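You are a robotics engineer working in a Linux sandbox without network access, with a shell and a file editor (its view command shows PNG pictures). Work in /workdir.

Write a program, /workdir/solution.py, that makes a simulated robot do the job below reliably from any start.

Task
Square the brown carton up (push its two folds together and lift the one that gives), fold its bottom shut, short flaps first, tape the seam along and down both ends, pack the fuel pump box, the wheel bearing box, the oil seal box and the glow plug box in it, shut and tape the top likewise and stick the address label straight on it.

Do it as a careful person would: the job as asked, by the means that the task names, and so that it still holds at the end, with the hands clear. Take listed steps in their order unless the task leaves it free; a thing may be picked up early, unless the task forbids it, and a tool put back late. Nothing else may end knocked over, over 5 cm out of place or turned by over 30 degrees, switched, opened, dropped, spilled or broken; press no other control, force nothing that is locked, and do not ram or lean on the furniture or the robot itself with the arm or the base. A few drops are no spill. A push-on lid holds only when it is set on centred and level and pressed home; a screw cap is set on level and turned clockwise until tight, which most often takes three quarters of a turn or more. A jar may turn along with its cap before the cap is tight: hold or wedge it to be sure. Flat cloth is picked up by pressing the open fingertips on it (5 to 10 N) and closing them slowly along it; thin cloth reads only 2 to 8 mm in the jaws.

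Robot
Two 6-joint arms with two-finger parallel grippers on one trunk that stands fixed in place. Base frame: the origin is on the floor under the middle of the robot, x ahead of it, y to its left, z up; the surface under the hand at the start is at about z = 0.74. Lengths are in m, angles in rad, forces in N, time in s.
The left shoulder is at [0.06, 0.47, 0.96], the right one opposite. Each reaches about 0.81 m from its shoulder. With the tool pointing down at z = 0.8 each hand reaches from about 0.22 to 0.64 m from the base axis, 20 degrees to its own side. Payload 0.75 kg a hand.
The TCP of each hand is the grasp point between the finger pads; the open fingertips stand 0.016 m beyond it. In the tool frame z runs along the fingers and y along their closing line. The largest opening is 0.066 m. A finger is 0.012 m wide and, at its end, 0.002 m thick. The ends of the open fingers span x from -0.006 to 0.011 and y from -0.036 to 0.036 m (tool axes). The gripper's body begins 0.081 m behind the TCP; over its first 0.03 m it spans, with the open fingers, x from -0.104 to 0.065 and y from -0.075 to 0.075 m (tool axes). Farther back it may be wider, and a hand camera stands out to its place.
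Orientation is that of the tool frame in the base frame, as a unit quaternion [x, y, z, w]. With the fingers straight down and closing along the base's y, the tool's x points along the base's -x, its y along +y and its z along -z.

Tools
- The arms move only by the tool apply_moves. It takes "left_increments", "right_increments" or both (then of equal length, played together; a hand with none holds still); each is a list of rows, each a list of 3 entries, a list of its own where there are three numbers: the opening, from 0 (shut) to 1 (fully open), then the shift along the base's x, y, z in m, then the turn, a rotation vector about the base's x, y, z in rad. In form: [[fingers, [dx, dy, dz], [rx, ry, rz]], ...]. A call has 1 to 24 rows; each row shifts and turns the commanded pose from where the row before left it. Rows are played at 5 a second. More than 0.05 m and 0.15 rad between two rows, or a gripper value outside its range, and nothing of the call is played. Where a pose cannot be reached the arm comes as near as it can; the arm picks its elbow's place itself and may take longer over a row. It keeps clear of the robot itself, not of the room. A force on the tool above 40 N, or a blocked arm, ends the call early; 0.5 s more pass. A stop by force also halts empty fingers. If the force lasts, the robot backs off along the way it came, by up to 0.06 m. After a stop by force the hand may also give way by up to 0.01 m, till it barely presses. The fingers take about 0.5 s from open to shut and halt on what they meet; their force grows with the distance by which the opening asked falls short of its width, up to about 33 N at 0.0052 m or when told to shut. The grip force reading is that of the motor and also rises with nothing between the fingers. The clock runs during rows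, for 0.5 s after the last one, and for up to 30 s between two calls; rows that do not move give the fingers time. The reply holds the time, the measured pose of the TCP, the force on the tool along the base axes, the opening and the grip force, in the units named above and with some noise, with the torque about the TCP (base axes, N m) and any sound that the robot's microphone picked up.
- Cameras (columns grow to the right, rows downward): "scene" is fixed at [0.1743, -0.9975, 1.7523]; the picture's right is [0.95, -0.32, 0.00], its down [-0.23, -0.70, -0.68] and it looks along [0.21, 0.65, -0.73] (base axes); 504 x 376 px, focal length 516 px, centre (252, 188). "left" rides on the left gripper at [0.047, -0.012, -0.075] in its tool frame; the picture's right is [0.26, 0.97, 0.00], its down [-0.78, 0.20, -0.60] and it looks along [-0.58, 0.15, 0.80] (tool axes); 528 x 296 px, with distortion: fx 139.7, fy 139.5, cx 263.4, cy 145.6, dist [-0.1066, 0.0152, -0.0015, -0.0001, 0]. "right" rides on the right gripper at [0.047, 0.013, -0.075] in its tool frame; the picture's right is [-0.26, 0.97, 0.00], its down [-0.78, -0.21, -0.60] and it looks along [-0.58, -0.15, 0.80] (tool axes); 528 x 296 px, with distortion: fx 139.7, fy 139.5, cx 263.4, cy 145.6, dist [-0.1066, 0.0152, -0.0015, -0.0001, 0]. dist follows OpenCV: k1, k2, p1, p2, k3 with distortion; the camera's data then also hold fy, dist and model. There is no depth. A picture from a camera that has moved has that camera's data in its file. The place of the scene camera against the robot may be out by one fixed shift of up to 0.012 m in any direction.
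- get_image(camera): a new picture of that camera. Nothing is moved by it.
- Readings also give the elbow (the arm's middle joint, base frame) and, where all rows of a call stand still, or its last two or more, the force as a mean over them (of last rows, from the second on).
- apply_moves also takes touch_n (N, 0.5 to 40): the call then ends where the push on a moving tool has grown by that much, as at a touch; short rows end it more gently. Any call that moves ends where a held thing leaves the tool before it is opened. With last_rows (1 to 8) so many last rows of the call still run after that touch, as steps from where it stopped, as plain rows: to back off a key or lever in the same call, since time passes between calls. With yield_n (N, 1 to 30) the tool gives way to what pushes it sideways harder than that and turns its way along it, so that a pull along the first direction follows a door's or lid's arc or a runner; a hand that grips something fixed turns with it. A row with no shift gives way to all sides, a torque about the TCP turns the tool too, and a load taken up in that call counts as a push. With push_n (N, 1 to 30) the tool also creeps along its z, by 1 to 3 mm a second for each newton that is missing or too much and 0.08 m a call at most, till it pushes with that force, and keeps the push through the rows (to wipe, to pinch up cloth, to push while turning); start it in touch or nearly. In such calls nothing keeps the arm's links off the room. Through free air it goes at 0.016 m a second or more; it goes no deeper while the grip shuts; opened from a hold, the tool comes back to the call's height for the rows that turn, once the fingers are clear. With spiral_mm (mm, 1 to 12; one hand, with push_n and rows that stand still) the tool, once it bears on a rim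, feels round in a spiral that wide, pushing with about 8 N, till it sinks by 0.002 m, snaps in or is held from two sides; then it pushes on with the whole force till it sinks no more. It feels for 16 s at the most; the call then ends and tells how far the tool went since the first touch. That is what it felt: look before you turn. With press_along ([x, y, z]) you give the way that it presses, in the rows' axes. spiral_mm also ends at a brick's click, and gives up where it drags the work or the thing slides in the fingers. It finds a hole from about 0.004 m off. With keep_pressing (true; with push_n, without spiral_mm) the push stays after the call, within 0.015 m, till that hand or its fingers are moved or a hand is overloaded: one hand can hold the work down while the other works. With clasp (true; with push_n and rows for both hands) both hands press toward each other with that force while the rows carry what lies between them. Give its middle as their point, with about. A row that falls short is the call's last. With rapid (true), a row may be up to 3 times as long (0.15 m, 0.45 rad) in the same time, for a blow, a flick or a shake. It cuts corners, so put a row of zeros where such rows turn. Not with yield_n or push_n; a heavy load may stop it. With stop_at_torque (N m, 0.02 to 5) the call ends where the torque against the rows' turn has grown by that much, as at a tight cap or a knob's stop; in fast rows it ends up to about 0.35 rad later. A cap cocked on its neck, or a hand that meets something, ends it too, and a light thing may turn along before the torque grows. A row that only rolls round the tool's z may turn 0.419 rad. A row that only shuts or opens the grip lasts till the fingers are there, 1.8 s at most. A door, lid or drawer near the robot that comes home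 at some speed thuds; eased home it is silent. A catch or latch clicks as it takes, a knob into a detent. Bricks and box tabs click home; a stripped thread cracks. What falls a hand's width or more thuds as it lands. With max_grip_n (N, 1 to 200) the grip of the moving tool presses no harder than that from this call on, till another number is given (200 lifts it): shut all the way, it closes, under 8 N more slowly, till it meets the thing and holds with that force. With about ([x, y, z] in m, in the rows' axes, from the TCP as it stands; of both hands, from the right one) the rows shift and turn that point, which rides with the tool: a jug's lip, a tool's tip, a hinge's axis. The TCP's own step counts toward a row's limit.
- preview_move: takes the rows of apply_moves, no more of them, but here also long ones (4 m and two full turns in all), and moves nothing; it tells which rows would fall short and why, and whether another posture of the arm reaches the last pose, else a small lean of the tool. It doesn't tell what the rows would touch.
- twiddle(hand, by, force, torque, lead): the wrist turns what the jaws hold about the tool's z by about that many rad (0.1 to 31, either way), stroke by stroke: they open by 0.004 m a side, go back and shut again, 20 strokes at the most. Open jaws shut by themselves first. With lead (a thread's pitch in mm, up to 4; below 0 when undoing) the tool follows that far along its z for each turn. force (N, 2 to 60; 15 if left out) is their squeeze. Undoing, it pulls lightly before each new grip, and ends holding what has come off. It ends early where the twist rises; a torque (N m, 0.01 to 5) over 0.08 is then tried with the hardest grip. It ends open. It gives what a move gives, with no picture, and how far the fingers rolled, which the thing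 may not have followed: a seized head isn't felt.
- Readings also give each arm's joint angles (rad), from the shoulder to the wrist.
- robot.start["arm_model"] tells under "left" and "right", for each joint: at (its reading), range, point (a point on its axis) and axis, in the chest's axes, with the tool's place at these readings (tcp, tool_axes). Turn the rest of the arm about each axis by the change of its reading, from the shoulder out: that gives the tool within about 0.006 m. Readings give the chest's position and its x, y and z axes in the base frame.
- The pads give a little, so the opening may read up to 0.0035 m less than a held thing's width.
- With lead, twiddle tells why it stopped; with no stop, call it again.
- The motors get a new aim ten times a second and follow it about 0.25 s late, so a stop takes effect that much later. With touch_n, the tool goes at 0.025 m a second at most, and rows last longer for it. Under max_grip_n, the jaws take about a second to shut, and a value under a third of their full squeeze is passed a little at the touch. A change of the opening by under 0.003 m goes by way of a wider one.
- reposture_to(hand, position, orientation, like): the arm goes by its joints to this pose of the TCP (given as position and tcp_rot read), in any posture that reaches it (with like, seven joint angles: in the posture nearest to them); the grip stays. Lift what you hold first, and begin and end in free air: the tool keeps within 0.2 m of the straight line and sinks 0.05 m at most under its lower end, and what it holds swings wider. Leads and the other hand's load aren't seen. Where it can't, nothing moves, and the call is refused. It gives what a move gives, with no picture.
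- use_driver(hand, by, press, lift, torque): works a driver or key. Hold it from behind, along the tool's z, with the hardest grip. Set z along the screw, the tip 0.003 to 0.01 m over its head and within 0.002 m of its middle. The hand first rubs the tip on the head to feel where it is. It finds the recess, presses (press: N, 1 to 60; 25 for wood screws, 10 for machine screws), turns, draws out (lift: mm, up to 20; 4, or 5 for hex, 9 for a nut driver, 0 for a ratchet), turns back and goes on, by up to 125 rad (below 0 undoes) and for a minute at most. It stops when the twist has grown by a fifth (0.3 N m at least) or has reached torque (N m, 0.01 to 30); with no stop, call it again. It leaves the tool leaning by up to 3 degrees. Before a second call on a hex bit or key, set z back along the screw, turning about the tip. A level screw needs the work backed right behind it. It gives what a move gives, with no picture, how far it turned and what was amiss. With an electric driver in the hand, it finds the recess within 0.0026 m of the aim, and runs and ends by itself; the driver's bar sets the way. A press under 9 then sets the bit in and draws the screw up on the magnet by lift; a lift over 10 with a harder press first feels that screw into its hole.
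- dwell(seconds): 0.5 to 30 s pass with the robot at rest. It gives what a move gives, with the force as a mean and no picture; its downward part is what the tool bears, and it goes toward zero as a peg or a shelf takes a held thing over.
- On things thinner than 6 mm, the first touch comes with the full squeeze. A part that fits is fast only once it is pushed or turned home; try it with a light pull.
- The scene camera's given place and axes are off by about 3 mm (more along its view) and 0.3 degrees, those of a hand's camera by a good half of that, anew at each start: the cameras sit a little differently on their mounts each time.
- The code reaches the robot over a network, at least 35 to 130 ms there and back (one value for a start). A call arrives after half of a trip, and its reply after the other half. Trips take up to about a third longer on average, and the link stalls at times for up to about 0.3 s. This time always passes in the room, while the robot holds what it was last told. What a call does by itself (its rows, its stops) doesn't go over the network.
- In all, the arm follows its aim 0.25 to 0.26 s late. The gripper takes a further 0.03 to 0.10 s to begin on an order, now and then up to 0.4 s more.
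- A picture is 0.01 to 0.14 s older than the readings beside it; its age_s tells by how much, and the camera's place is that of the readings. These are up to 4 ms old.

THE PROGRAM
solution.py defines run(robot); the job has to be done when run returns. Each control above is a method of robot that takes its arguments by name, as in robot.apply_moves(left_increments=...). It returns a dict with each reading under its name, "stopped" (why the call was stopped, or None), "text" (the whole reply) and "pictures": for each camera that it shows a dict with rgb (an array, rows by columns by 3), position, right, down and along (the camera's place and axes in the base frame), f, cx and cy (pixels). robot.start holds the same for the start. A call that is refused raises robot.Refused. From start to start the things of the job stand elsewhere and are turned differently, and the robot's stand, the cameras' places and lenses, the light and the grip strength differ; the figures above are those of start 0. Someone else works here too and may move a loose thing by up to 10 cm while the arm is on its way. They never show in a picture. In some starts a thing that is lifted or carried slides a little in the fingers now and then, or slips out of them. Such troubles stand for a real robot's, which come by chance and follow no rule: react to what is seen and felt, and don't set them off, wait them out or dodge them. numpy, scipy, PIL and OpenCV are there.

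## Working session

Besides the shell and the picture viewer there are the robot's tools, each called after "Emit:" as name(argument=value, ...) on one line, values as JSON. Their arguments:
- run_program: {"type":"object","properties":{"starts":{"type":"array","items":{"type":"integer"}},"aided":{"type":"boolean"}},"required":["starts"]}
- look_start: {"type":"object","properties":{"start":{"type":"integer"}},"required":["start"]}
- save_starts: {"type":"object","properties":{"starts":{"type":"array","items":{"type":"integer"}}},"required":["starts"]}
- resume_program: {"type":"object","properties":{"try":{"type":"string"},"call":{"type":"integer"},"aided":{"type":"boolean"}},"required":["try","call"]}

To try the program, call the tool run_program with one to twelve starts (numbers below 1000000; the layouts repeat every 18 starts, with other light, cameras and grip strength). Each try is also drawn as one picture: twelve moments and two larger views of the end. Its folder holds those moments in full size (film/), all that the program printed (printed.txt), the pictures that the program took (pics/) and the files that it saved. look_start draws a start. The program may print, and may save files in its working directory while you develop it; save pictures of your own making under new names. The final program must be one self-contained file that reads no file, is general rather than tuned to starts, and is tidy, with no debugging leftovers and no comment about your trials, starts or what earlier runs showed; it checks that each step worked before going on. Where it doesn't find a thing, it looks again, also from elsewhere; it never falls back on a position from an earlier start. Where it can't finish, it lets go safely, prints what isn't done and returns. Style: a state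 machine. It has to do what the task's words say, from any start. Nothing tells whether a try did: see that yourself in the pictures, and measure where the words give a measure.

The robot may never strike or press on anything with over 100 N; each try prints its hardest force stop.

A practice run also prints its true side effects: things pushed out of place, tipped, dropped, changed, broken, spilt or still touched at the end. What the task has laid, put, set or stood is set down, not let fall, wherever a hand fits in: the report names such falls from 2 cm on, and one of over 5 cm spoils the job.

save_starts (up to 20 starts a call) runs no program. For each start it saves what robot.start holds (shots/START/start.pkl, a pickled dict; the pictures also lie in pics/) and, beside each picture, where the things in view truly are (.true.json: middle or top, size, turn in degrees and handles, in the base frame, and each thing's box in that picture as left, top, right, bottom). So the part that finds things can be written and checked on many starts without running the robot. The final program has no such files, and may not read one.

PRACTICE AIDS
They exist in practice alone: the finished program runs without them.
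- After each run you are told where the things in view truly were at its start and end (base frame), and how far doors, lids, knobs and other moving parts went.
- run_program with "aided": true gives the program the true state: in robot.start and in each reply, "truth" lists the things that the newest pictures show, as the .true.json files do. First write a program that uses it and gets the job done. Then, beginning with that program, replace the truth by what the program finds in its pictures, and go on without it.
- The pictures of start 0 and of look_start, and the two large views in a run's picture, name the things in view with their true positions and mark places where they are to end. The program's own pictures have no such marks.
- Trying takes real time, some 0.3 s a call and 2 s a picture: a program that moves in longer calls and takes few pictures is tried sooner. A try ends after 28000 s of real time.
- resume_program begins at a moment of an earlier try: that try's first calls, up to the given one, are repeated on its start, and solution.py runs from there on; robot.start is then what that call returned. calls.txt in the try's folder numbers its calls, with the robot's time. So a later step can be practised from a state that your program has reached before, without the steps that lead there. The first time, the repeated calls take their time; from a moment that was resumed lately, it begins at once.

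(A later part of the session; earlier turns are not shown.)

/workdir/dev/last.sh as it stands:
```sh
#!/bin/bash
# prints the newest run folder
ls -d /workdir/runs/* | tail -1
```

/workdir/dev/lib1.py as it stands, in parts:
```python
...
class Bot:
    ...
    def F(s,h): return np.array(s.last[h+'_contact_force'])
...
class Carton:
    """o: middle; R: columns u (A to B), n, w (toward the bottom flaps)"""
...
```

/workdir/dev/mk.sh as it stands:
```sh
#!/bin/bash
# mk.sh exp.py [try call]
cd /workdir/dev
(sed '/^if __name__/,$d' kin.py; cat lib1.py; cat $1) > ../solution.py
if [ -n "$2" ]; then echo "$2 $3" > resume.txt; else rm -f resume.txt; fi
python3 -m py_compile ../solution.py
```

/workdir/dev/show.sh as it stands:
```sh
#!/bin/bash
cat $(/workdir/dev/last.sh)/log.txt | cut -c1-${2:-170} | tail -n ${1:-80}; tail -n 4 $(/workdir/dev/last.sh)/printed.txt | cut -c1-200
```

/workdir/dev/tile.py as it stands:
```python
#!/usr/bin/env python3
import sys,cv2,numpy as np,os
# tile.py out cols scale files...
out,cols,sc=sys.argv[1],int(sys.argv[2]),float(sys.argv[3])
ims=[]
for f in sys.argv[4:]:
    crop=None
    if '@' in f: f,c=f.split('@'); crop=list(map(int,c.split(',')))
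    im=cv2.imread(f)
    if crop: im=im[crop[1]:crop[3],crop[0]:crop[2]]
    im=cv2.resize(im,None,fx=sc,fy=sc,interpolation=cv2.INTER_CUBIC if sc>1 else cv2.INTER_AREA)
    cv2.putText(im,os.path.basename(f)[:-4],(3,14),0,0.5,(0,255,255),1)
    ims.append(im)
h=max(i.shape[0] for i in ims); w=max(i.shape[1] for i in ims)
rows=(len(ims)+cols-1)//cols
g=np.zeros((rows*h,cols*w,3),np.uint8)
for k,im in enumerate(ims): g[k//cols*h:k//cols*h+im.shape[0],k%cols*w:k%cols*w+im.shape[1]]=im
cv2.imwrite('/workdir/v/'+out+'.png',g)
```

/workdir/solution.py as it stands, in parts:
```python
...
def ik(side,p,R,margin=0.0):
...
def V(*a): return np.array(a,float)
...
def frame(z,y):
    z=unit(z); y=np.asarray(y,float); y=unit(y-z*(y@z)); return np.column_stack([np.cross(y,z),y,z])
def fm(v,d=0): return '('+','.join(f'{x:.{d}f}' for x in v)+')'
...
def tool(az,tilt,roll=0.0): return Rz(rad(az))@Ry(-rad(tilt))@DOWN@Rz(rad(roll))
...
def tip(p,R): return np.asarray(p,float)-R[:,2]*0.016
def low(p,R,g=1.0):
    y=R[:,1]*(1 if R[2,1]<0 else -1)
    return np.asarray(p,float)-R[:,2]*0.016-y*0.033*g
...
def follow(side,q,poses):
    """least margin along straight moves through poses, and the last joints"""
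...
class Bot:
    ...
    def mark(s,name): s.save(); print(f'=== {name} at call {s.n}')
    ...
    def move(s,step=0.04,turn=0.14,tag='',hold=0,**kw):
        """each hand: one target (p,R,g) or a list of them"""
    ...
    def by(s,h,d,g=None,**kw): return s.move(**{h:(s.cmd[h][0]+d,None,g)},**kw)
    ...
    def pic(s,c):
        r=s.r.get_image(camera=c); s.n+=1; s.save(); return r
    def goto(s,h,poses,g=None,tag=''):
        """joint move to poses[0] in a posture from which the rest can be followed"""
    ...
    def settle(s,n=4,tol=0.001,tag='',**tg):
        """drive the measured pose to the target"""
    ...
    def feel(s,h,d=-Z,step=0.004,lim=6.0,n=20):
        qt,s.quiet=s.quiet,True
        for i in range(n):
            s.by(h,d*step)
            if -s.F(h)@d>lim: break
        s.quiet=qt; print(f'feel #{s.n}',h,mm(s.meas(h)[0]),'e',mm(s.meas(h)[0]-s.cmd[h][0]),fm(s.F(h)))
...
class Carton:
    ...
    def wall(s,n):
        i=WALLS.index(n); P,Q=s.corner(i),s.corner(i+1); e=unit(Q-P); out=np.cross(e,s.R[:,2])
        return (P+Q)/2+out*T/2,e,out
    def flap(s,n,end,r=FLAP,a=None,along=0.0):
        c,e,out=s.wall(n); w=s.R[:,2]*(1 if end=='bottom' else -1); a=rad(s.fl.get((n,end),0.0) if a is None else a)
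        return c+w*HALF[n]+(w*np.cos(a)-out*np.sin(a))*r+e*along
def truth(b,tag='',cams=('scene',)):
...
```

Emit:
run_program(starts=[1])

```text
start 1: the program ran to its end; ended at 40 s after 41 calls; force stops 0; side effects: none; picture: runs/024_start1/film.png
truly, at the start (base frame, m): brown carton middle [0.425, -0.127, 0.742], turned -90.0 degrees; fuel pump box middle [0.378, 0.225, 0.76], turned -78.0 degrees; brown carton inside top [0.38, -0.127, 0.818], turned -90.0 degrees; wheel bearing box middle [0.574, 0.017, 0.752], turned 171.0 degrees; oil seal box middle [0.428, 0.103, 0.756], turned -112.0 degrees; glow plug box middle [0.301, 0.192, 0.754], turned -104.0 degrees; address label middle [0.56, 0.133, 0.815], turned -90.0 degrees; brown carton back wall middle [0.425, -0.277, 0.751], turned to 178.0 degrees (shut 90.0, open 0.0); brown carton back top flap middle [0.514, -0.277, 0.751], turned to 0.0 degrees (shut 90.0, open 0.0); brown carton back bottom flap middle [0.336, -0.277, 0.751], turned to 0.0 degrees (shut 90.0, open 0.0); brown carton front top flap middle [0.514, -0.127, 0.742], turned to 0.0 degrees (shut 90.0, open 0.0); brown carton left wall middle [0.425, -0.092, 0.748], turned to 2.0 degrees (shut 90.0, open 0.0); brown carton left top flap middle [0.51, -0.092, 0.748], turned to 0.0 degrees (shut 90.0, open 0.0); brown carton front bottom flap middle [0.336, -0.127, 0.742], turned to 0.0 degrees (shut 90.0, open 0.0); brown carton left bottom flap middle [0.34, -0.092, 0.748], turned to 0.0 degrees (shut 90.0, open 0.0); red tape gun middle [0.464, -0.543, 0.769], turned 10.0 degrees
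truly, at the end (base frame, m): brown carton middle [0.425, -0.127, 0.742], turned -90.0 degrees; fuel pump box middle [0.378, 0.225, 0.76], turned -78.0 degrees; brown carton inside top [0.38, -0.127, 0.818], turned -90.0 degrees; wheel bearing box middle [0.574, 0.017, 0.752], turned 171.0 degrees; oil seal box middle [0.428, 0.103, 0.756], turned -112.0 degrees; glow plug box middle [0.301, 0.192, 0.754], turned -104.0 degrees; address label middle [0.56, 0.133, 0.815], turned -90.0 degrees; brown carton back wall middle [0.425, -0.277, 0.751], turned to 178.0 degrees (shut 90.0, open 0.0); brown carton back top flap middle [0.514, -0.277, 0.751], turned to 0.0 degrees (shut 90.0, open 0.0); brown carton left wall middle [0.425, -0.092, 0.748], turned to 2.0 degrees (shut 90.0, open 0.0); brown carton front top flap middle [0.514, -0.127, 0.742], turned to 0.0 degrees (shut 90.0, open 0.0); brown carton back bottom flap middle [0.336, -0.277, 0.751], turned to 0.0 degrees (shut 90.0, open 0.0); brown carton left top flap middle [0.51, -0.092, 0.748], turned to 0.0 degrees (shut 90.0, open 0.0); brown carton front bottom flap middle [0.336, -0.127, 0.742], turned to 0.0 degrees (shut 90.0, open 0.0); brown carton left bottom flap middle [0.34, -0.092, 0.748], turned to 0.0 degrees (shut 90.0, open 0.0); leaflet middle [0.799, -0.202, 0.873], turned -90.0 degrees
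truly, parts that move: brown carton back wall turns from 90 (shut) to 0 (open) degrees: 178 at the start, 178 to 178 on the way, 178 at the end; brown carton back top flap turns from 90 (shut) to 0 (open) degrees: 0 at the start, 0 to 0 on the way, 0 at the end; brown carton back bottom flap turns from 90 (shut) to 0 (open) degrees: 0 at the start, 0 to 0 on the way, 0 at the end; brown carton front top flap turns from 90 (shut) to 0 (open) degrees: 0 at the start, 0 to 0 on the way, 0 at the end; brown carton left wall turns from 90 (shut) to 0 (open) degrees: 2 at the start, 2 to 2 on the way, 2 at the end; brown carton left top flap turns from 90 (shut) to 0 (open) degrees: 0 at the start, 0 to 0 on the way, 0 at the end; brown carton front bottom flap turns from 90 (shut) to 0 (open) degrees: 0 at the start, 0 to 0 on the way, 0 at the end; brown carton left bottom flap turns from 90 (shut) to 0 (open) degrees: 0 at the start, 0 to 0 on the way, 0 at the end
```

```bash
cd /workdir; dev/show.sh 80 300 | grep -v ' J '
```

```text
 #2 r (454,-204,871) e(-1,-4,-12) r(-1,1,-0) F(2,1,-1) w30.0 
90 0 30 right hand would fall short: row 15, 16, 17, 18, 19, 20, 21, 22 (row 15: the arm would meet the robot's body; short by 0.006 m and 0.0 rad; no clear posture reaches the last pose from here)
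90 0 40 right hand would fall short: row 14, 15, 16, 17, 18, 19, 20, 21, 22 (row 14: the arm would meet the robot's body; short by 0.005 m and 0.0 rad; no clear posture reaches the last pose from here)
90 0 50 right hand would fall short: row 14, 15, 16, 17, 18, 19, 20, 21, 22 (row 14: the arm would meet the robot's body; short by 0.009 m and 0.0 rad; no clear posture reaches the last pose from here)
90 30 30 right hand would fall short: row 16, 17, 18, 19, 20, 21, 22 (row 16: the arm would meet the robot's body; short by 0.01 m and 0.0 rad; no clear posture reaches the last pose from here)
90 30 40 right hand would fall short: row 15, 16, 17, 18, 19, 20, 21, 22 (row 15: the arm would meet the robot's body; short by 0.008 m and 0.0 rad; no clear posture reaches the last pose from here)
90 30 50 right hand would fall short: row 15, 16, 17, 18, 19, 20, 21, 22 (row 15: the arm would meet the robot's body; short by 0.013 m and 0.0 rad; no clear posture reaches the last pose from here)
90 30 60 right hand would fall short: row 13, 14, 15, 16, 17, 18, 19, 20, 21, 22 (row 13: the arm would meet the robot's body; short by 0.013 m and 0.0 rad; no clear posture reaches the last pose from here)
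90 60 40 right hand would fall short: row 18, 19, 20, 21, 22 (row 18: the arm would meet the robot's body; short by 0.01 m and 0.0 rad; no clear posture reaches the last pose from here)
90 60 50 right hand would fall short: row 17, 18, 19, 20, 21, 22 (row 17: the arm would meet the robot's body; short by 0.006 m and 0.0 rad; no clear posture reaches the last pose from here)
90 60 60 right hand would fall short: row 17, 18, 19, 20, 21, 22 (row 17: the arm would meet the robot's body; short by 0.013 m and 0.0 rad; no clear posture reaches the last pose from here)
-90 0 30 right hand would fall short: row 15, 16, 17, 18, 19, 20, 21, 22 (row 15: the arm would meet the robot's body; short by 0.006 m and 0.0 rad; no clear posture reaches the last pose from here)
-90 0 40 right hand would fall short: row 14, 15, 16, 17, 18, 19, 20, 21, 22 (row 14: the arm would meet the robot's body; short by 0.005 m and 0.0 rad; no clear posture reaches the last pose from here)
-90 0 50 right hand would fall short: row 12, 13, 14, 15, 16, 17, 18, 19, 20, 21, 22 (row 12: the arm would meet the robot's body; short by 0.006 m and 0.0 rad; no clear posture reaches the last pose from here)
-90 30 30 right hand would fall short: row 16, 17, 18, 19, 20, 21, 22 (row 16: the arm would meet the robot's body; short by 0.013 m and 0.0 rad; no clear posture reaches the last pose from here)
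-90 30 40 right hand would fall short: row 14, 15, 16, 17, 18, 19, 20, 21, 22 (row 14: the arm would meet the robot's body; short by 0.013 m and 0.0 rad; no clear posture reaches the last pose from here)
-90 30 50 right hand would fall short: row 12, 13, 14, 15, 16, 17, 18, 19, 20, 21, 22 (row 12: the arm would meet the robot's body; short by 0.009 m and 0.0 rad; no clear posture reaches the last pose from here)
-90 30 60 right hand would fall short: row 11, 12, 13, 14, 15, 16, 17, 18, 19, 20, 21, 22 (row 11: the arm would meet the robot's body; short by 0.008 m and 0.0 rad; no clear posture reaches the last pose from here)
-90 60 40 right hand would fall short: row 13, 14, 15, 16, 17, 18, 19, 20, 21, 22 (row 13: the arm would meet the robot's body; short by 0.008 m and 0.0 rad; no clear posture reaches the last pose from here)
-90 60 50 right hand would fall short: row 12, 13, 14, 15, 16, 17, 18, 19, 20, 21, 22 (row 12: the arm would meet the robot's body; short by 0.01 m and 0.0 rad; no clear posture reaches the last pose from here)
-90 60 60 right hand would fall short: row 11, 12, 13, 14, 15, 16, 17, 18, 19, 20, 21, 22 (row 11: the arm would meet the robot's body; short by 0.005 m and 0.0 rad; no clear posture reaches the last pose from here)
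```

```bash
cd /workdir; cat > dev/f1.py <<'EOF'
def run(robot):
    b=Bot(robot); c=truth(b,'start',('scene','right'))
    E=c.flap('back','bottom',along=0.11-0.045)
    d=V(max(0,0.335-E[0]),0,0)
    if d[0]>0.005:
        R=tool(0,0); p=c.o*[1,1,0]+Z*0.7525
        b.goto('right',[(tip(p+Z*0.1,R),R),(tip(p,R),R)],1.0); b.move(right=(tip(p+Z*0.012,R),)); b.feel('right')
        b.by('right',d*1.1,step=0.01); b.by('right',Z*0.1); c=truth(b,'dragged',('scene','right'))
    ax=-c.R[:,2]; az=deg(np.arctan2(ax[1],ax[0]))
    E=c.flap('back','bottom',along=0.11-0.045); E[2]=0.742     # near edge, 45 mm from D
    g=0.45; psi=20; slope=40
    def hand(lift,psi):   # tool axes with the flap's plane rising by lift
        n=Z*np.cos(rad(lift))+ax*np.sin(rad(lift)); d=ax*np.cos(rad(lift))-Z*np.sin(rad(lift))
        return frame(d*np.cos(rad(psi))-c.R[:,0]*np.sin(rad(psi)),n*sgn)
    P0=V(0.39,-0.20,0.991)
    for sgn in (1,-1):
        RR=hand(slope,psi)
        if RR[:,0]@c.R[:,0]<0: break        # camera toward A
    RL=tool(-60,45,0); H=c.wall('left')[0]
    RS=hand(90,psi)
    plan=[(low(E-ax*0.015+Z*0.1,RR,g),RR),(low(E-ax*0.015,RR,g),RR),(E+ax*0.03+Z*0.16,RR),(P0+Z*0.02,RS)]
    b.goto('left',[(tip(H+Z*0.1,RL),RL),(tip(H,RL),RL)],1.0); b.goto('right',plan,g)
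    b.move(left=(tip(H+Z*0.025,RL),),right=(low(E-ax*0.015+Z*0.015,RR,g),))
    b.settle(right=(low(E-ax*0.015+Z*0.012,RR,g),RR))
    b.feel('left'); b.by('left',-Z*0.015); b.feel('right',step=0.003,lim=5); b.pic('right'); b.mark('down')
    b.by('right',Z*0.005)
    b.by('right',ax*0.02,step=0.004); b.pic('right')
    for i in range(4): b.by('right',ax*0.002+Z*0.005); 
    truth(b,'hook',('right',)); b.mark('hooked')
    b.move(right=(None,None,0.0),hold=2); truth(b,'pinch',('right',))
    b.by('left',Z*0.12); truth(b,'free')
    b.move(right=(E+ax*0.03+Z*0.16,RR),step=0.02); truth(b,'lifted',('scene','right'))
    b.move(right=(P0+Z*0.02,RS),step=0.02,turn=0.1); truth(b,'hanging',('scene','right')); b.mark('hanging')
EOF
dev/mk.sh f1.py; python3 - <<'EOF'
import os; os.chdir('/tmp')
import sys; sys.path.insert(0,'/workdir')
from solution import *
ax=X;u=-Y
def hand(lift,psi,sgn):
    n=Z*np.cos(rad(lift))+ax*np.sin(rad(lift)); d=ax*np.cos(rad(lift))-Z*np.sin(rad(lift))
    return frame(d*np.cos(rad(psi))-u*np.sin(rad(psi)),n*sgn)
for y in (-0.15,-0.2,-0.3):
 for psi in (0,10,20,30):
  for sgn in (1,-1):
    RR=hand(40,psi,sgn); E=V(0.335,y,0.742)
    if RR[:,0]@u>0: continue
    plan=[(low(E-ax*0.015+Z*0.1,RR,.45),RR),(low(E-ax*0.015,RR,.45),RR),(E+ax*0.03+Z*0.16,RR),(V(0.39,-0.2,1.01),hand(90,psi,sgn))]
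    for q in ik('right',*plan[0]):
        m,q2=follow('right',q,plan[1:]); print
        sys.stdout.write(f'{y} {psi} {fm(q,1)} {m:.2f} {fm(q2,1)}\n')
EOF
```

```text
-0.15 0 (1.3,0.3,2.2,-1.3,0.9,-2.5) -0.06 (1.0,0.2,2.0,-0.9,0.8,-3.1)
-0.15 0 (1.3,0.3,2.2,1.9,-0.9,0.7) -0.00 (0.7,0.2,1.6,3.1,-1.3,-0.8)
-0.15 10 (1.2,0.2,2.3,-1.6,0.7,-2.3) -0.05 (1.0,0.1,2.1,-0.9,0.6,-3.1)
-0.15 10 (1.2,0.2,2.3,1.6,-0.7,0.9) -0.05 (0.7,0.1,1.8,3.1,-1.0,-0.8)
-0.15 20 (1.1,0.2,2.4,-2.0,0.6,-1.9) -0.03 (0.9,0.0,2.2,-1.0,0.3,-3.1)
-0.15 20 (1.1,0.2,2.4,1.2,-0.6,1.2) -0.04 (0.8,0.0,2.0,3.1,-0.6,-0.9)
-0.15 30 (1.0,0.2,2.5,-2.5,0.6,-1.5) -2.00 (0.8,0.0,2.3,-1.4,0.1,-2.7)
-0.15 30 (1.0,0.2,2.5,0.6,-0.6,1.7) -2.00 (0.8,0.0,2.3,1.7,-0.1,0.4)
-0.2 0 (1.2,0.2,2.3,-1.4,0.8,-2.4) -0.07 (1.0,0.1,2.1,-0.9,0.7,-3.1)
-0.2 0 (1.2,0.2,2.3,1.8,-0.8,0.8) -0.00 (0.7,0.2,1.6,3.1,-1.3,-0.8)
-0.2 10 (1.1,0.1,2.5,-1.7,0.7,-2.1) -0.08 (0.9,0.0,2.2,-0.9,0.5,-3.1)
-0.2 10 (1.1,0.1,2.5,1.4,-0.7,1.0) -0.06 (0.7,0.0,1.8,3.1,-1.0,-0.9)
-0.2 20 (1.0,0.1,2.6,-2.2,0.6,-1.8) -0.11 (0.8,-0.0,2.3,-1.0,0.2,-3.2)
-0.2 20 (1.0,0.1,2.6,1.0,-0.6,1.4) -0.10 (0.7,-0.1,2.1,3.2,-0.5,-1.0)
-0.2 30 (0.9,0.1,2.6,-2.8,0.6,-1.3) -2.00 (0.7,-0.1,2.4,-4.3,0.0,0.1)
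-0.2 30 (0.9,0.1,2.6,0.4,-0.6,1.8) -2.00 (0.7,-0.1,2.4,-1.2,-0.0,3.3)
-0.3 0 (1.0,0.0,2.7,-1.7,0.7,-2.2) -0.15 (0.8,-0.1,2.3,-0.9,0.6,-3.2)
-0.3 0 (1.0,0.0,2.7,1.5,-0.7,0.9) -0.00 (0.7,0.1,1.6,3.1,-1.3,-0.8)
-0.3 10 (0.9,-0.1,2.8,-2.1,0.6,-1.9) -0.27 (0.7,-0.2,2.4,-0.9,0.4,-3.3)
-0.3 10 (0.9,-0.1,2.8,1.0,-0.6,1.2) -0.03 (0.7,-0.0,2.0,3.1,-0.9,-0.9)
-0.3 20 (0.7,-0.1,2.8,-2.8,0.6,-1.5) -2.00 (0.6,-0.2,2.5,-1.9,0.1,-2.4)
-0.3 20 (0.7,-0.1,2.8,0.4,-0.6,1.7) -2.00 (0.6,-0.2,2.5,1.3,-0.1,0.7)
-0.3 30 (0.5,-0.0,2.9,2.9,0.7,-1.1) 0.08 (0.5,0.1,1.7,0.5,1.1,1.9)
-0.3 30 (0.5,-0.0,2.9,-0.2,-0.7,2.1) -0.42 (0.4,-0.2,2.5,-1.6,-0.2,3.5)
```

```bash
cd /workdir; python3 - <<'EOF'
s=open('dev/f1.py').read()
s=s.replace("(E+ax*0.03+Z*0.16,RR),(P0+Z*0.02,RS)]","(E+ax*0.01+Z*0.28,RR)]")
s=s.replace("b.move(right=(E+ax*0.03+Z*0.16,RR),step=0.02)","b.move(right=(E+ax*0.01+Z*0.28,RR),step=0.02)")
s=s.replace("b.move(right=(P0+Z*0.02,RS),step=0.02,turn=0.1);","b.goto('right',[(P0+Z*0.05,RS),(P0-Z*0.04,RS)]);")
open('dev/f1.py','w').write(s)
EOF
dev/mk.sh f1.py
```

```text
(no output)
```

Emit:
run_program(starts=[1], aided=true)

```text
start 1: the program ran to its end; ended at 40 s after 47 calls; force stops 0; side effects: none; picture: runs/025_start1/film.png
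truly, at the start (base frame, m): brown carton middle [0.425, -0.127, 0.742], turned -90.0 degrees; fuel pump box middle [0.378, 0.225, 0.76], turned -78.0 degrees; brown carton inside top [0.38, -0.127, 0.818], turned -90.0 degrees; wheel bearing box middle [0.574, 0.017, 0.752], turned 171.0 degrees; oil seal box middle [0.428, 0.103, 0.756], turned -112.0 degrees; glow plug box middle [0.301, 0.192, 0.754], turned -104.0 degrees; address label middle [0.56, 0.133, 0.815], turned -90.0 degrees; brown carton back wall middle [0.425, -0.277, 0.751], turned to 178.0 degrees (shut 90.0, open 0.0); brown carton back top flap middle [0.514, -0.277, 0.751], turned to 0.0 degrees (shut 90.0, open 0.0); brown carton back bottom flap middle [0.336, -0.277, 0.751], turned to 0.0 degrees (shut 90.0, open 0.0); brown carton front top flap middle [0.514, -0.127, 0.742], turned to 0.0 degrees (shut 90.0, open 0.0); brown carton left wall middle [0.425, -0.092, 0.748], turned to 2.0 degrees (shut 90.0, open 0.0); brown carton left top flap middle [0.51, -0.092, 0.748], turned to 0.0 degrees (shut 90.0, open 0.0); brown carton front bottom flap middle [0.336, -0.127, 0.742], turned to 0.0 degrees (shut 90.0, open 0.0); brown carton left bottom flap middle [0.34, -0.092, 0.748], turned to 0.0 degrees (shut 90.0, open 0.0); red tape gun middle [0.464, -0.543, 0.769], turned 10.0 degrees
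truly, at the end (base frame, m): brown carton middle [0.461, -0.124, 0.742], turned -91.0 degrees; fuel pump box middle [0.378, 0.225, 0.76], turned -78.0 degrees; brown carton inside top [0.417, -0.124, 0.818], turned -91.0 degrees; wheel bearing box middle [0.574, 0.017, 0.752], turned 171.0 degrees; oil seal box middle [0.428, 0.103, 0.756], turned -112.0 degrees; glow plug box middle [0.301, 0.192, 0.754], turned -104.0 degrees; address label middle [0.56, 0.133, 0.815], turned -90.0 degrees; brown carton left wall middle [0.462, -0.089, 0.748], turned to 2.0 degrees (shut 90.0, open 0.0); brown carton left bottom flap middle [0.377, -0.088, 0.748], turned to 0.0 degrees (shut 90.0, open 0.0); brown carton front bottom flap middle [0.372, -0.123, 0.742], turned to 0.1 degrees (shut 90.0, open 0.0); brown carton left top flap middle [0.547, -0.091, 0.748], turned to 0.0 degrees (shut 90.0, open 0.0); brown carton front top flap middle [0.55, -0.126, 0.742], turned to 0.1 degrees (shut 90.0, open 0.0); brown carton back wall middle [0.459, -0.274, 0.751], turned to 178.0 degrees (shut 90.0, open 0.0); brown carton back bottom flap middle [0.37, -0.273, 0.751], turned to 0.0 degrees (shut 90.0, open 0.0); brown carton back top flap middle [0.548, -0.276, 0.751], turned to 0.0 degrees (shut 90.0, open 0.0); label feeder middle [0.586, 0.133, 0.777], turned -90.0 degrees
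truly, parts that move: brown carton back wall turns from 90 (shut) to 0 (open) degrees: 178 at the start, 178 to 178 on the way, 178 at the end; brown carton back top flap turns from 90 (shut) to 0 (open) degrees: 0 at the start, 0 to 0 on the way, 0 at the end; brown carton back bottom flap turns from 90 (shut) to 0 (open) degrees: 0 at the start, 0 to 0 on the way, 0 at the end; brown carton front top flap turns from 90 (shut) to 0 (open) degrees: 0 at the start, 0 to 0.1 on the way, 0.1 at the end; brown carton left wall turns from 90 (shut) to 0 (open) degrees: 2 at the start, 2 to 2 on the way, 2 at the end; brown carton left top flap turns from 90 (shut) to 0 (open) degrees: 0 at the start, 0 to 0 on the way, 0 at the end; brown carton front bottom flap turns from 90 (shut) to 0 (open) degrees: 0 at the start, 0 to 0.1 on the way, 0.1 at the end; brown carton left bottom flap turns from 90 (shut) to 0 (open) degrees: 0 at the start, 0 to 0 on the way, 0 at the end
```

```bash
cd /workdir; dev/show.sh; python3 dev/tile.py out 3 1 $(ls $(dev/last.sh)/pics/*.png | grep -v /000_ | tail -n 9)
```

```text
   TRUTH start #2 o(425,-202,746) u(0.00,-1.00,0.00) az-90 w(-1.00,-0.00,0.00) th=2.0  [9 1]
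 #3 r J (424,-205,865) e(-1,-3,-3) q(0.63,0.46,1.59,-0.00,1.10,0.63) margin 0.39
 #4 r (423,-205,778) e(-2,-3,-2) r(-0,0,-0) F(0,0,2) w66.0 
feel #7 right (423,-204,768) e (-2,-2,-0) (-2,-3,9)
 #8 r (456,-196,768) e(-9,6,-0) r(-0,0,1) F(-7,-2,11) w66.0 
 #9 r (457,-203,847) e(-8,-1,-21) r(-1,2,0) F(0,1,-2) w66.0 
   TRUTH dragged #11 o(457,-195,746) u(-0.01,-1.00,0.00) az-91 w(-1.00,0.01,0.00) th=2.0  [9 1]
 #12 l J (452,-68,845) e(-2,8,-15) q(0.92,0.82,1.20,0.24,0.39,-0.30) margin 0.17
 #13 r J (314,-211,856) e(0,-3,-7) q(1.06,0.12,2.58,0.99,-0.59,1.37) margin 0.34
 #14 r (314,-211,856) e(-0,-3,-7) r(-1,1,-0) F(0,1,-2) w30.0 
 #15 l (451,-70,775) e(-2,5,-9) r(1,1,0) F(0,-0,0) w66.0 
 #15 r (311,-215,775) e(-3,-7,-3) r(-1,1,-0) F(0,-2,2) w30.0 
 #19 r settled 3 off(0,2,1) r(0,-0,-0) F(-0,0,2)
feel #21 left (452,-71,773) e (-1,4,-3) (-4,4,8)
 #22 l (456,-76,773) e(3,-1,12) r(-1,-0,1) F(-5,7,15) w66.0 
feel #28 right (313,-207,761) e (-2,-4,-1) (-6,-4,10)
=== down at call 29
 #30 r (312,-207,761) e(-2,-4,-6) r(-1,0,-0) F(2,-0,0) w29.6 
 #31 r (331,-207,762) e(-4,-4,-4) r(-1,1,-0) F(-1,-0,2) w30.0 
 #33 r (332,-208,762) e(-5,-5,-9) r(-1,1,0) F(-2,-0,-3) w30.0 
 #34 r (334,-207,767) e(-5,-4,-9) r(-1,1,0) F(-1,-1,-2) w30.0 
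 #35 r (335,-206,773) e(-5,-3,-9) r(-1,1,0) F(0,0,-3) w30.0 
 #36 r (338,-207,777) e(-5,-4,-9) r(-1,1,0) F(-0,1,-3) w30.0 
   TRUTH hook #37 o(463,-203,746) u(-0.02,-1.00,0.00) az-91 w(-1.00,0.02,0.00) th=2.0  [8 1]
=== hooked at call 37
 #38 r (338,-206,777) e(-5,-3,-9) r(-1,1,0) F(-0,1,-2) w0.0 
   TRUTH pinch #39 o(463,-203,746) u(-0.02,-1.00,0.00) az-91 w(-1.00,0.02,0.00) th=2.0  [8 1]
 #40 l (450,-67,849) e(-4,8,-33) r(3,2,0) F(1,0,-1) w66.0 
   TRUTH free #41 o(460,-199,746) u(-0.02,-1.00,0.00) az-91 w(-1.00,0.02,0.00) th=2.0  [8 1]
 #42 r (338,-207,1007) e(-2,-4,-15) r(-1,1,-0) F(1,-1,-2) w0.0 
   TRUTH lifted #44 o(460,-199,746) u(-0.02,-1.00,0.00) az-91 w(-1.00,0.02,0.00) th=2.0  [8 1]
 #45 r J (386,-200,1033) e(-4,0,-8) q(0.56,0.09,1.58,0.30,1.30,2.08) margin 0.33
   TRUTH hanging #47 o(460,-199,746) u(-0.02,-1.00,0.00) az-91 w(-1.00,0.02,0.00) th=2.0  [9 1]
=== hanging at call 47
```

View /workdir/v/out.png

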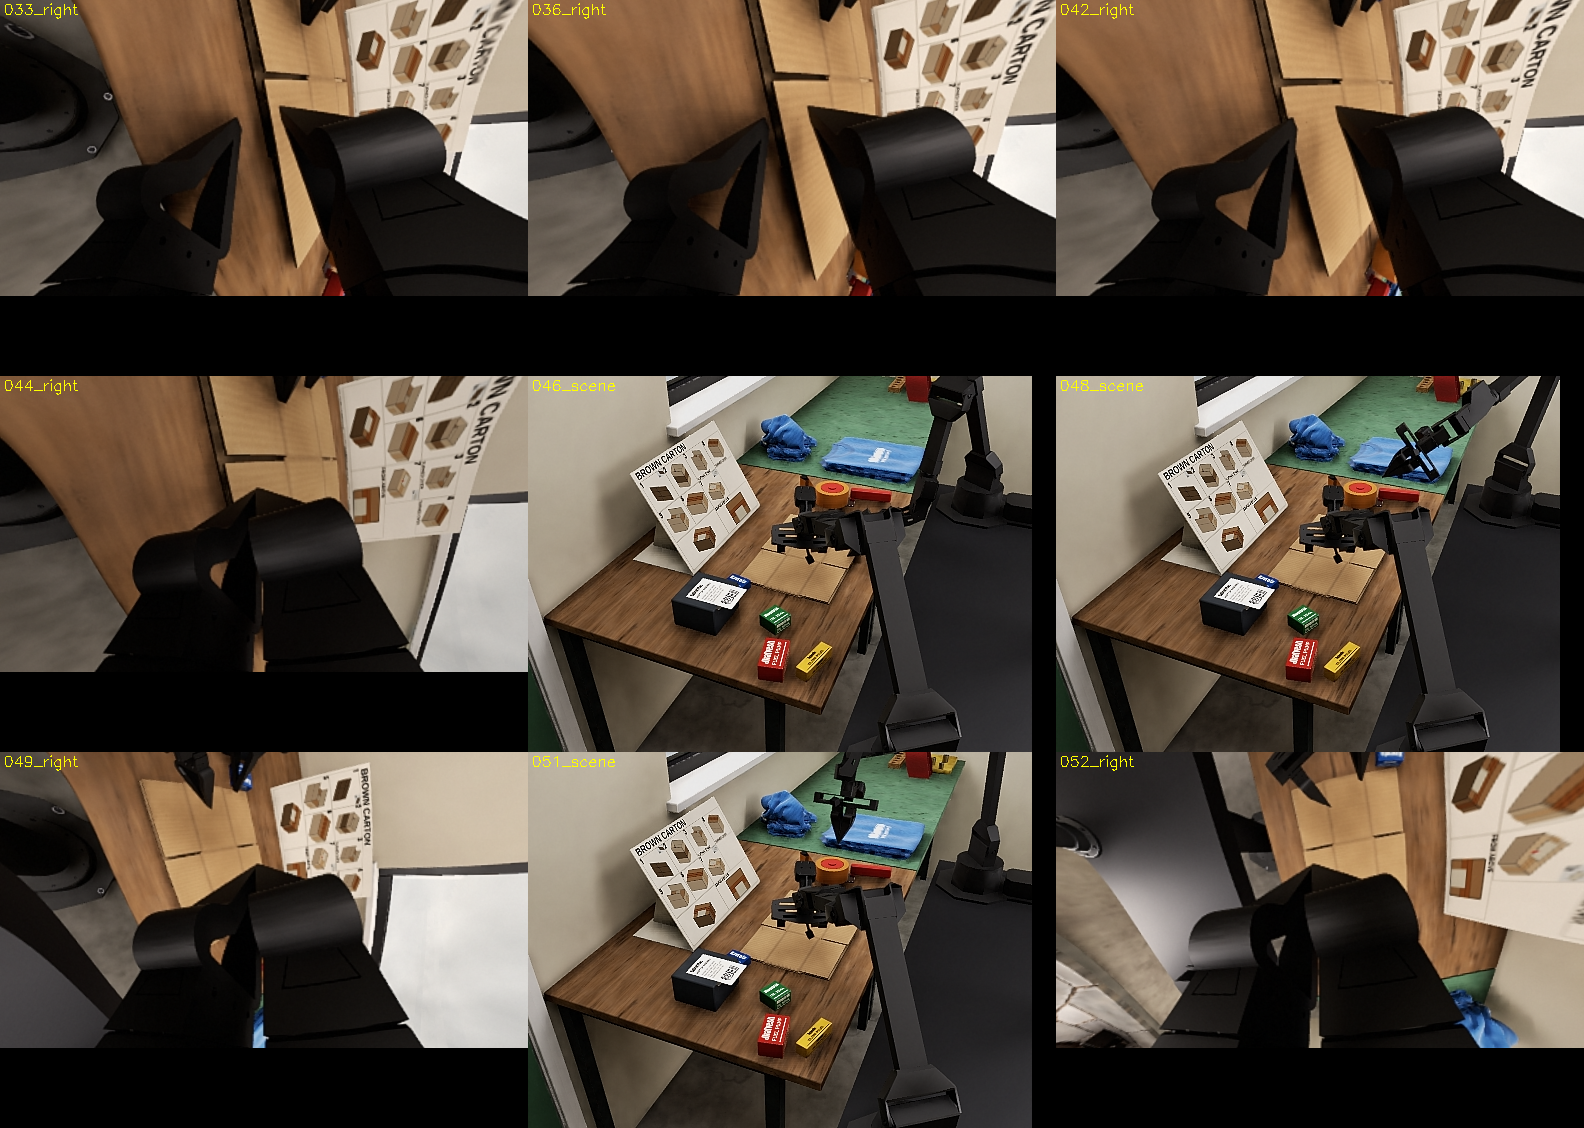

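```bash
cd /workdir; cat > dev/f3.py <<'EOF'
def run(robot):
    b=Bot(robot); c=Carton(*b.ctx['c']); ax=-c.R[:,2]; RR=b.cmd['right'][1]
    RS=frame(-Z*np.cos(rad(20))-c.R[:,0]*np.sin(rad(20)),ax*np.sign(RR[2,1])); P0=V(0.39,-0.20,0.991)
    b.by('right',Z*0.004)
    b.by('right',ax*0.015,step=0.004)
    for i in range(10):
        b.by('right',ax*0.004)
        if -b.F('right')@ax>4.5: break
    b.pic('right')
    for i in range(5): b.by('right',ax*0.001+Z*0.004); b.pic('right') if i in(1,2) else 0
    truth(b,'hook',('right',)); b.mark('hooked')
    b.move(right=(None,None,0.0),hold=2); truth(b,'pinch',('right',))
    b.by('left',Z*0.12); b.by('right',Z*0.27,step=0.02); truth(b,'lifted',('scene','right'))
    b.goto('right',[(P0+Z*0.05,RS),(P0-Z*0.04,RS)]); truth(b,'hanging',('scene','right')); b.mark('hanging')
EOF
dev/mk.sh f3.py 025_start1 29
```

```text
(no output)
```

Emit:
resume_program(try="025_start1", call=29, aided=true)

```text
start 1: the program ran to its end; ended at 44 s after 24 calls; force stops 0; side effects: none; picture: runs/026_start1/film.png
truly, at the start (base frame, m): brown carton middle [0.425, -0.127, 0.742], turned -90.0 degrees; fuel pump box middle [0.378, 0.225, 0.76], turned -78.0 degrees; brown carton inside top [0.38, -0.127, 0.818], turned -90.0 degrees; wheel bearing box middle [0.574, 0.017, 0.752], turned 171.0 degrees; oil seal box middle [0.428, 0.103, 0.756], turned -112.0 degrees; glow plug box middle [0.301, 0.192, 0.754], turned -104.0 degrees; address label middle [0.56, 0.133, 0.815], turned -90.0 degrees; brown carton back wall middle [0.425, -0.277, 0.751], turned to 178.0 degrees (shut 90.0, open 0.0); brown carton back top flap middle [0.514, -0.277, 0.751], turned to 0.0 degrees (shut 90.0, open 0.0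); brown carton back bottom flap middle [0.336, -0.277, 0.751], turned to 0.0 degrees (shut 90.0, open 0.0); brown carton front top flap middle [0.514, -0.127, 0.742], turned to 0.0 degrees (shut 90.0, open 0.0); brown carton left wall middle [0.425, -0.092, 0.748], turned to 2.0 degrees (shut 90.0, open 0.0); brown carton left top flap middle [0.51, -0.092, 0.748], turned to 0.0 degrees (shut 90.0, open 0.0); brown carton front bottom flap middle [0.336, -0.127, 0.742], turned to 0.0 degrees (shut 90.0, open 0.0); brown carton left bottom flap middle [0.34, -0.092, 0.748], turned to 0.0 degrees (shut 90.0, open 0.0); red tape gun middle [0.464, -0.543, 0.769], turned 10.0 degrees
truly, at the end (base frame, m): brown carton middle [0.444, -0.214, 0.742], turned -86.0 degrees; fuel pump box middle [0.378, 0.225, 0.76], turned -78.0 degrees; brown carton inside top [0.399, -0.217, 0.818], turned -86.0 degrees; wheel bearing box middle [0.574, 0.019, 0.752], turned 172.0 degrees; oil seal box middle [0.428, 0.103, 0.756], turned -112.0 degrees; glow plug box middle [0.301, 0.192, 0.754], turned -104.0 degrees; address label middle [0.56, 0.133, 0.815], turned -90.0 degrees; brown carton left wall middle [0.441, -0.179, 0.748], turned to 2.0 degrees (shut 90.0, open 0.0); brown carton left top flap middle [0.526, -0.174, 0.749], turned to -0.8 degrees (shut 90.0, open 0.0); brown carton left bottom flap middle [0.357, -0.185, 0.749], turned to -0.7 degrees (shut 90.0, open 0.0); brown carton front top flap middle [0.532, -0.209, 0.742], turned to 1.0 degrees (shut 90.0, open 0.0); brown carton front bottom flap middle [0.355, -0.22, 0.742], turned to 1.0 degrees (shut 90.0, open 0.0); label feeder middle [0.586, 0.133, 0.777], turned -90.0 degrees; brown carton back wall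 middle [0.453, -0.364, 0.751], turned to 178.0 degrees (shut 90.0, open 0.0); brown carton back top flap middle [0.542, -0.358, 0.751], turned to 0.3 degrees (shut 90.0, open 0.0); brown carton back bottom flap middle [0.365, -0.37, 0.751], turned to -0.1 degrees (shut 90.0, open 0.0)
truly, parts that move: brown carton back wall turns from 90 (shut) to 0 (open) degrees: 178 at the start, 178 to 178 on the way, 178 at the end; brown carton back top flap turns from 90 (shut) to 0 (open) degrees: 0 at the start, -0.1 to 0.3 on the way, 0.3 at the end; brown carton back bottom flap turns from 90 (shut) to 0 (open) degrees: 0 at the start, -12 to 0 on the way, -0.1 at the end; brown carton front top flap turns from 90 (shut) to 0 (open) degrees: 0 at the start, 0 to 1 on the way, 1 at the end; brown carton left wall turns from 90 (shut) to 0 (open) degrees: 2 at the start, 2 to 2 on the way, 2 at the end; brown carton left top flap turns from 90 (shut) to 0 (open) degrees: 0 at the start, -0.8 to 0 on the way, -0.8 at the end; brown carton front bottom flap turns from 90 (shut) to 0 (open) degrees: 0 at the start, 0 to 1.7 on the way, 1 at the end; brown carton left bottom flap turns from 90 (shut) to 0 (open) degrees: 0 at the start, -1.3 to 0 on the way, -0.7 at the end
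```

```bash
cd /workdir; dev/show.sh; python3 dev/tile.py out 3 1 $(ls $(dev/last.sh)/pics/*.png | grep -v /000_ | tail -n 9)
```

```text
 #30 r (312,-207,760) e(-2,-4,-5) r(-1,0,-0) F(0,-1,2) w29.2 
 #31 r (326,-206,762) e(-4,-3,-3) r(-0,0,-0) F(-1,0,1) w30.0 
 #32 r (329,-207,762) e(-5,-4,-4) r(-1,1,-0) F(-1,-1,1) w30.0 
 #33 r (333,-207,762) e(-4,-4,-3) r(-1,1,-0) F(-1,-1,1) w30.0 
 #34 r (336,-206,762) e(-6,-3,-3) r(-1,1,0) F(-3,-2,4) w30.0 
 #35 r (336,-205,761) e(-9,-2,-4) r(-1,1,1) F(-8,-2,6) w30.0 
 #37 r (336,-205,761) e(-10,-2,-8) r(-1,1,1) F(-6,-2,3) w30.0 
 #38 r (337,-205,762) e(-11,-2,-12) r(-2,1,1) F(-3,-0,-3) w30.4 
 #40 r (338,-205,764) e(-11,-2,-14) r(-2,2,1) F(-4,-0,-5) w30.4 
 #42 r (340,-205,769) e(-9,-2,-12) r(-1,1,1) F(-2,1,-4) w30.4 
 #43 r (341,-205,772) e(-10,-2,-13) r(-2,2,1) F(-2,1,-5) w30.4 
   TRUTH hook #44 o(465,-203,746) u(-0.01,-1.00,0.00) az-90 w(-1.00,0.01,-0.00) th=2.0 bb=-4 fb=1 lb=-1 [10 1]
=== hooked at call 44
 #45 r (342,-206,772) e(-9,-3,-13) r(-2,2,1) F(-3,-0,0) w4.4 
   TRUTH pinch #46 o(472,-199,746) u(0.03,-1.00,0.00) az-88 w(-1.00,-0.03,-0.00) th=2.0 bb=-12 fb=1 lb=-1 [10 1]
 #47 l (452,-68,847) e(-1,7,-35) r(3,2,0) F(0,0,-2) w66.0 
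      NOTE stopped in row 14 (right hand): the held thing left the tool; the commanded pose is now the measured one
 #48 r (348,-203,1030) e(-3,0,-26) r(-1,1,0) F(1,-0,2) w0.0 stopped in row 14 (right hand): the held thing left the tool; the commanded pose is now the measured one
   TRUTH lifted #50 o(448,-289,746) u(0.06,-1.00,0.00) az-86 w(-1.00,-0.06,-0.00) th=2.0 fb=1 ft=1 lt=-1 [9 1]
 #51 r J (386,-200,1033) e(-4,0,-8) q(0.56,0.10,1.58,0.31,1.31,2.07) margin 0.33
   TRUTH hanging #53 o(448,-289,746) u(0.06,-1.00,0.00) az-86 w(-1.00,-0.06,-0.00) th=2.0 fb=1 ft=1 lt=-1 [9 1]
=== hanging at call 53
```

View /workdir/v/out.png

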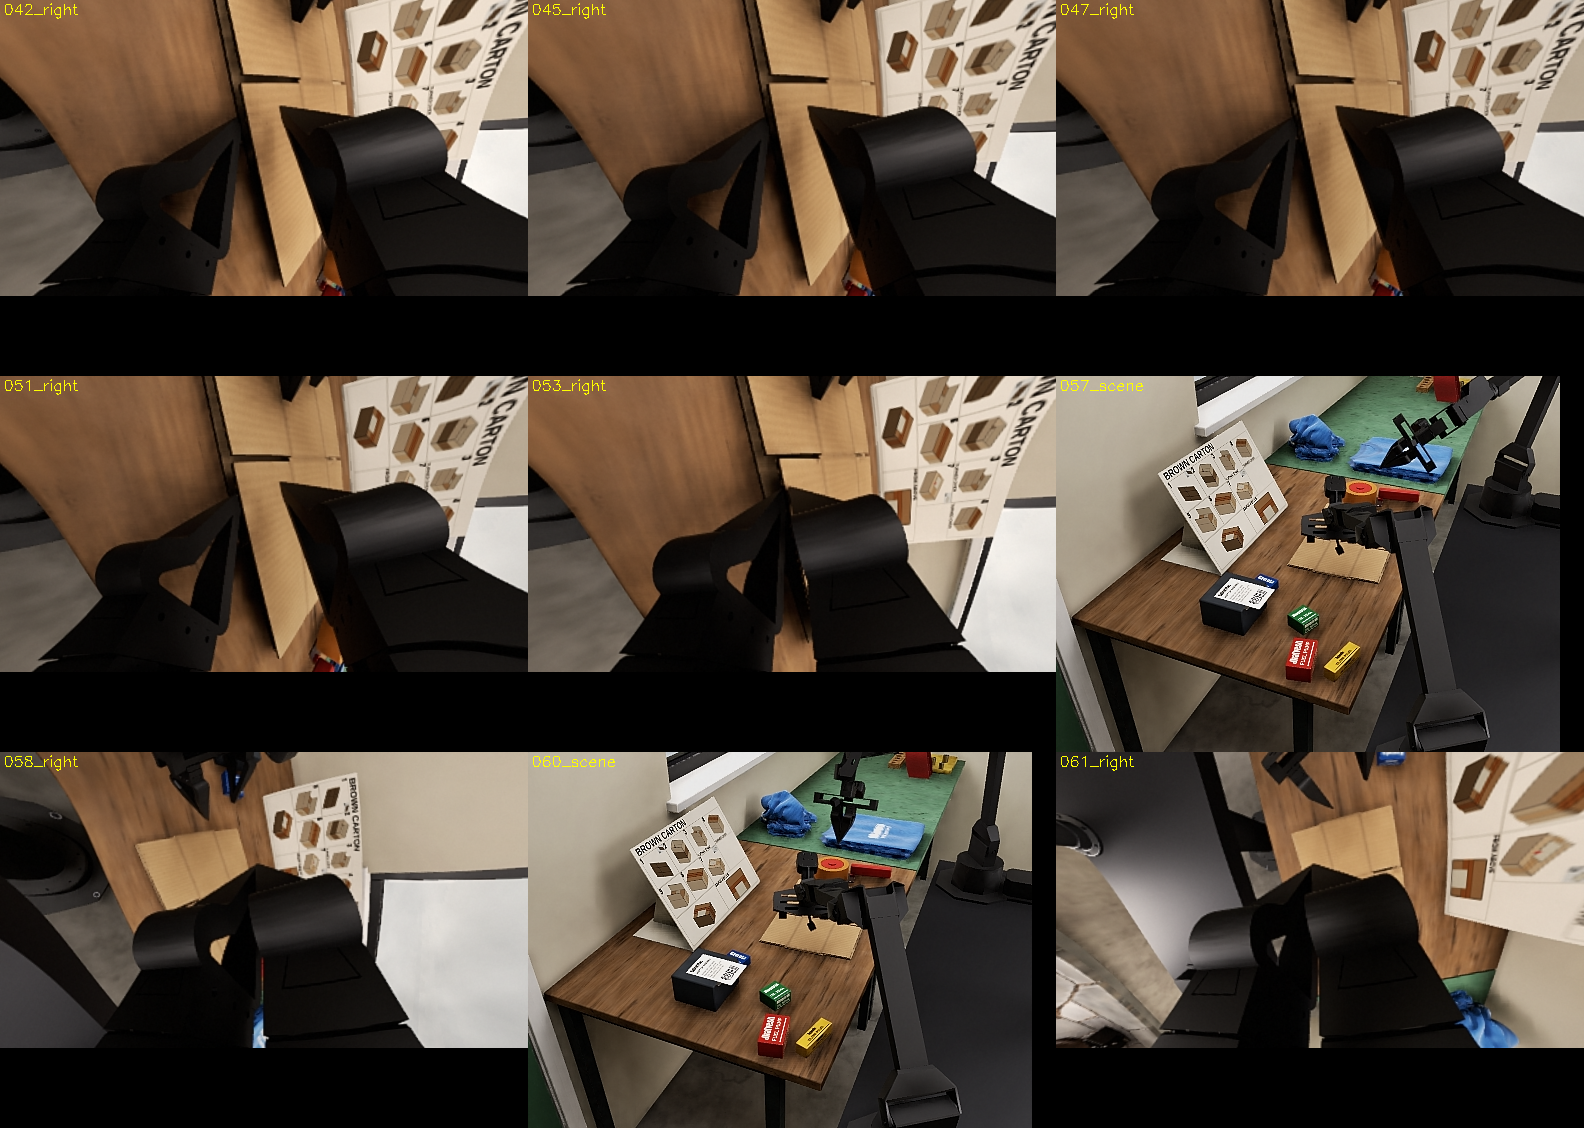

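```bash
cd /workdir; cat > dev/f3.py <<'EOF'
def run(robot):
    b=Bot(robot); c=Carton(*b.ctx['c']); ax=-c.R[:,2]; u=c.R[:,0]; RR=b.cmd['right'][1]
    RS=frame(-Z*np.cos(rad(20))-c.R[:,0]*np.sin(rad(20)),ax*np.sign(RR[2,1])); P0=V(0.39,-0.20,0.991)
    b.by('right',Z*0.004)
    b.by('right',ax*0.015,step=0.004)
    for i in range(10):
        b.by('right',ax*0.004)
        if -b.F('right')@ax>4.5: break
    b.by('right',ax*0.003+Z*0.017,step=0.004); truth(b,'hook',('right',))
    b.by('right',u*0.015+ax*0.004-Z*0.006,step=0.005)
    b.by('right',-u*0.035+ax*0.005-Z*0.004,step=0.005)
    b.by('right',u*0.03+ax*0.005,step=0.005)
    b.by('right',-u*0.01,step=0.005)
    truth(b,'hook',('right',)); b.mark('hooked')
    b.by('right',-ax*0.012+Z*0.008,0.0,hold=2); truth(b,'pinch',('right',))
    b.move(left=[(b.cmd['left'][0]+Z*0.1,),(V(0.33,0.12,1.0),)]); b.by('right',Z*0.27,step=0.02); truth(b,'lifted',('scene','right'))
    b.goto('right',[(P0+Z*0.05,RS),(P0-Z*0.04,RS)]); truth(b,'hanging',('scene','right')); b.mark('hanging')
EOF
dev/mk.sh f3.py 025_start1 29
```

```text
(no output)
```

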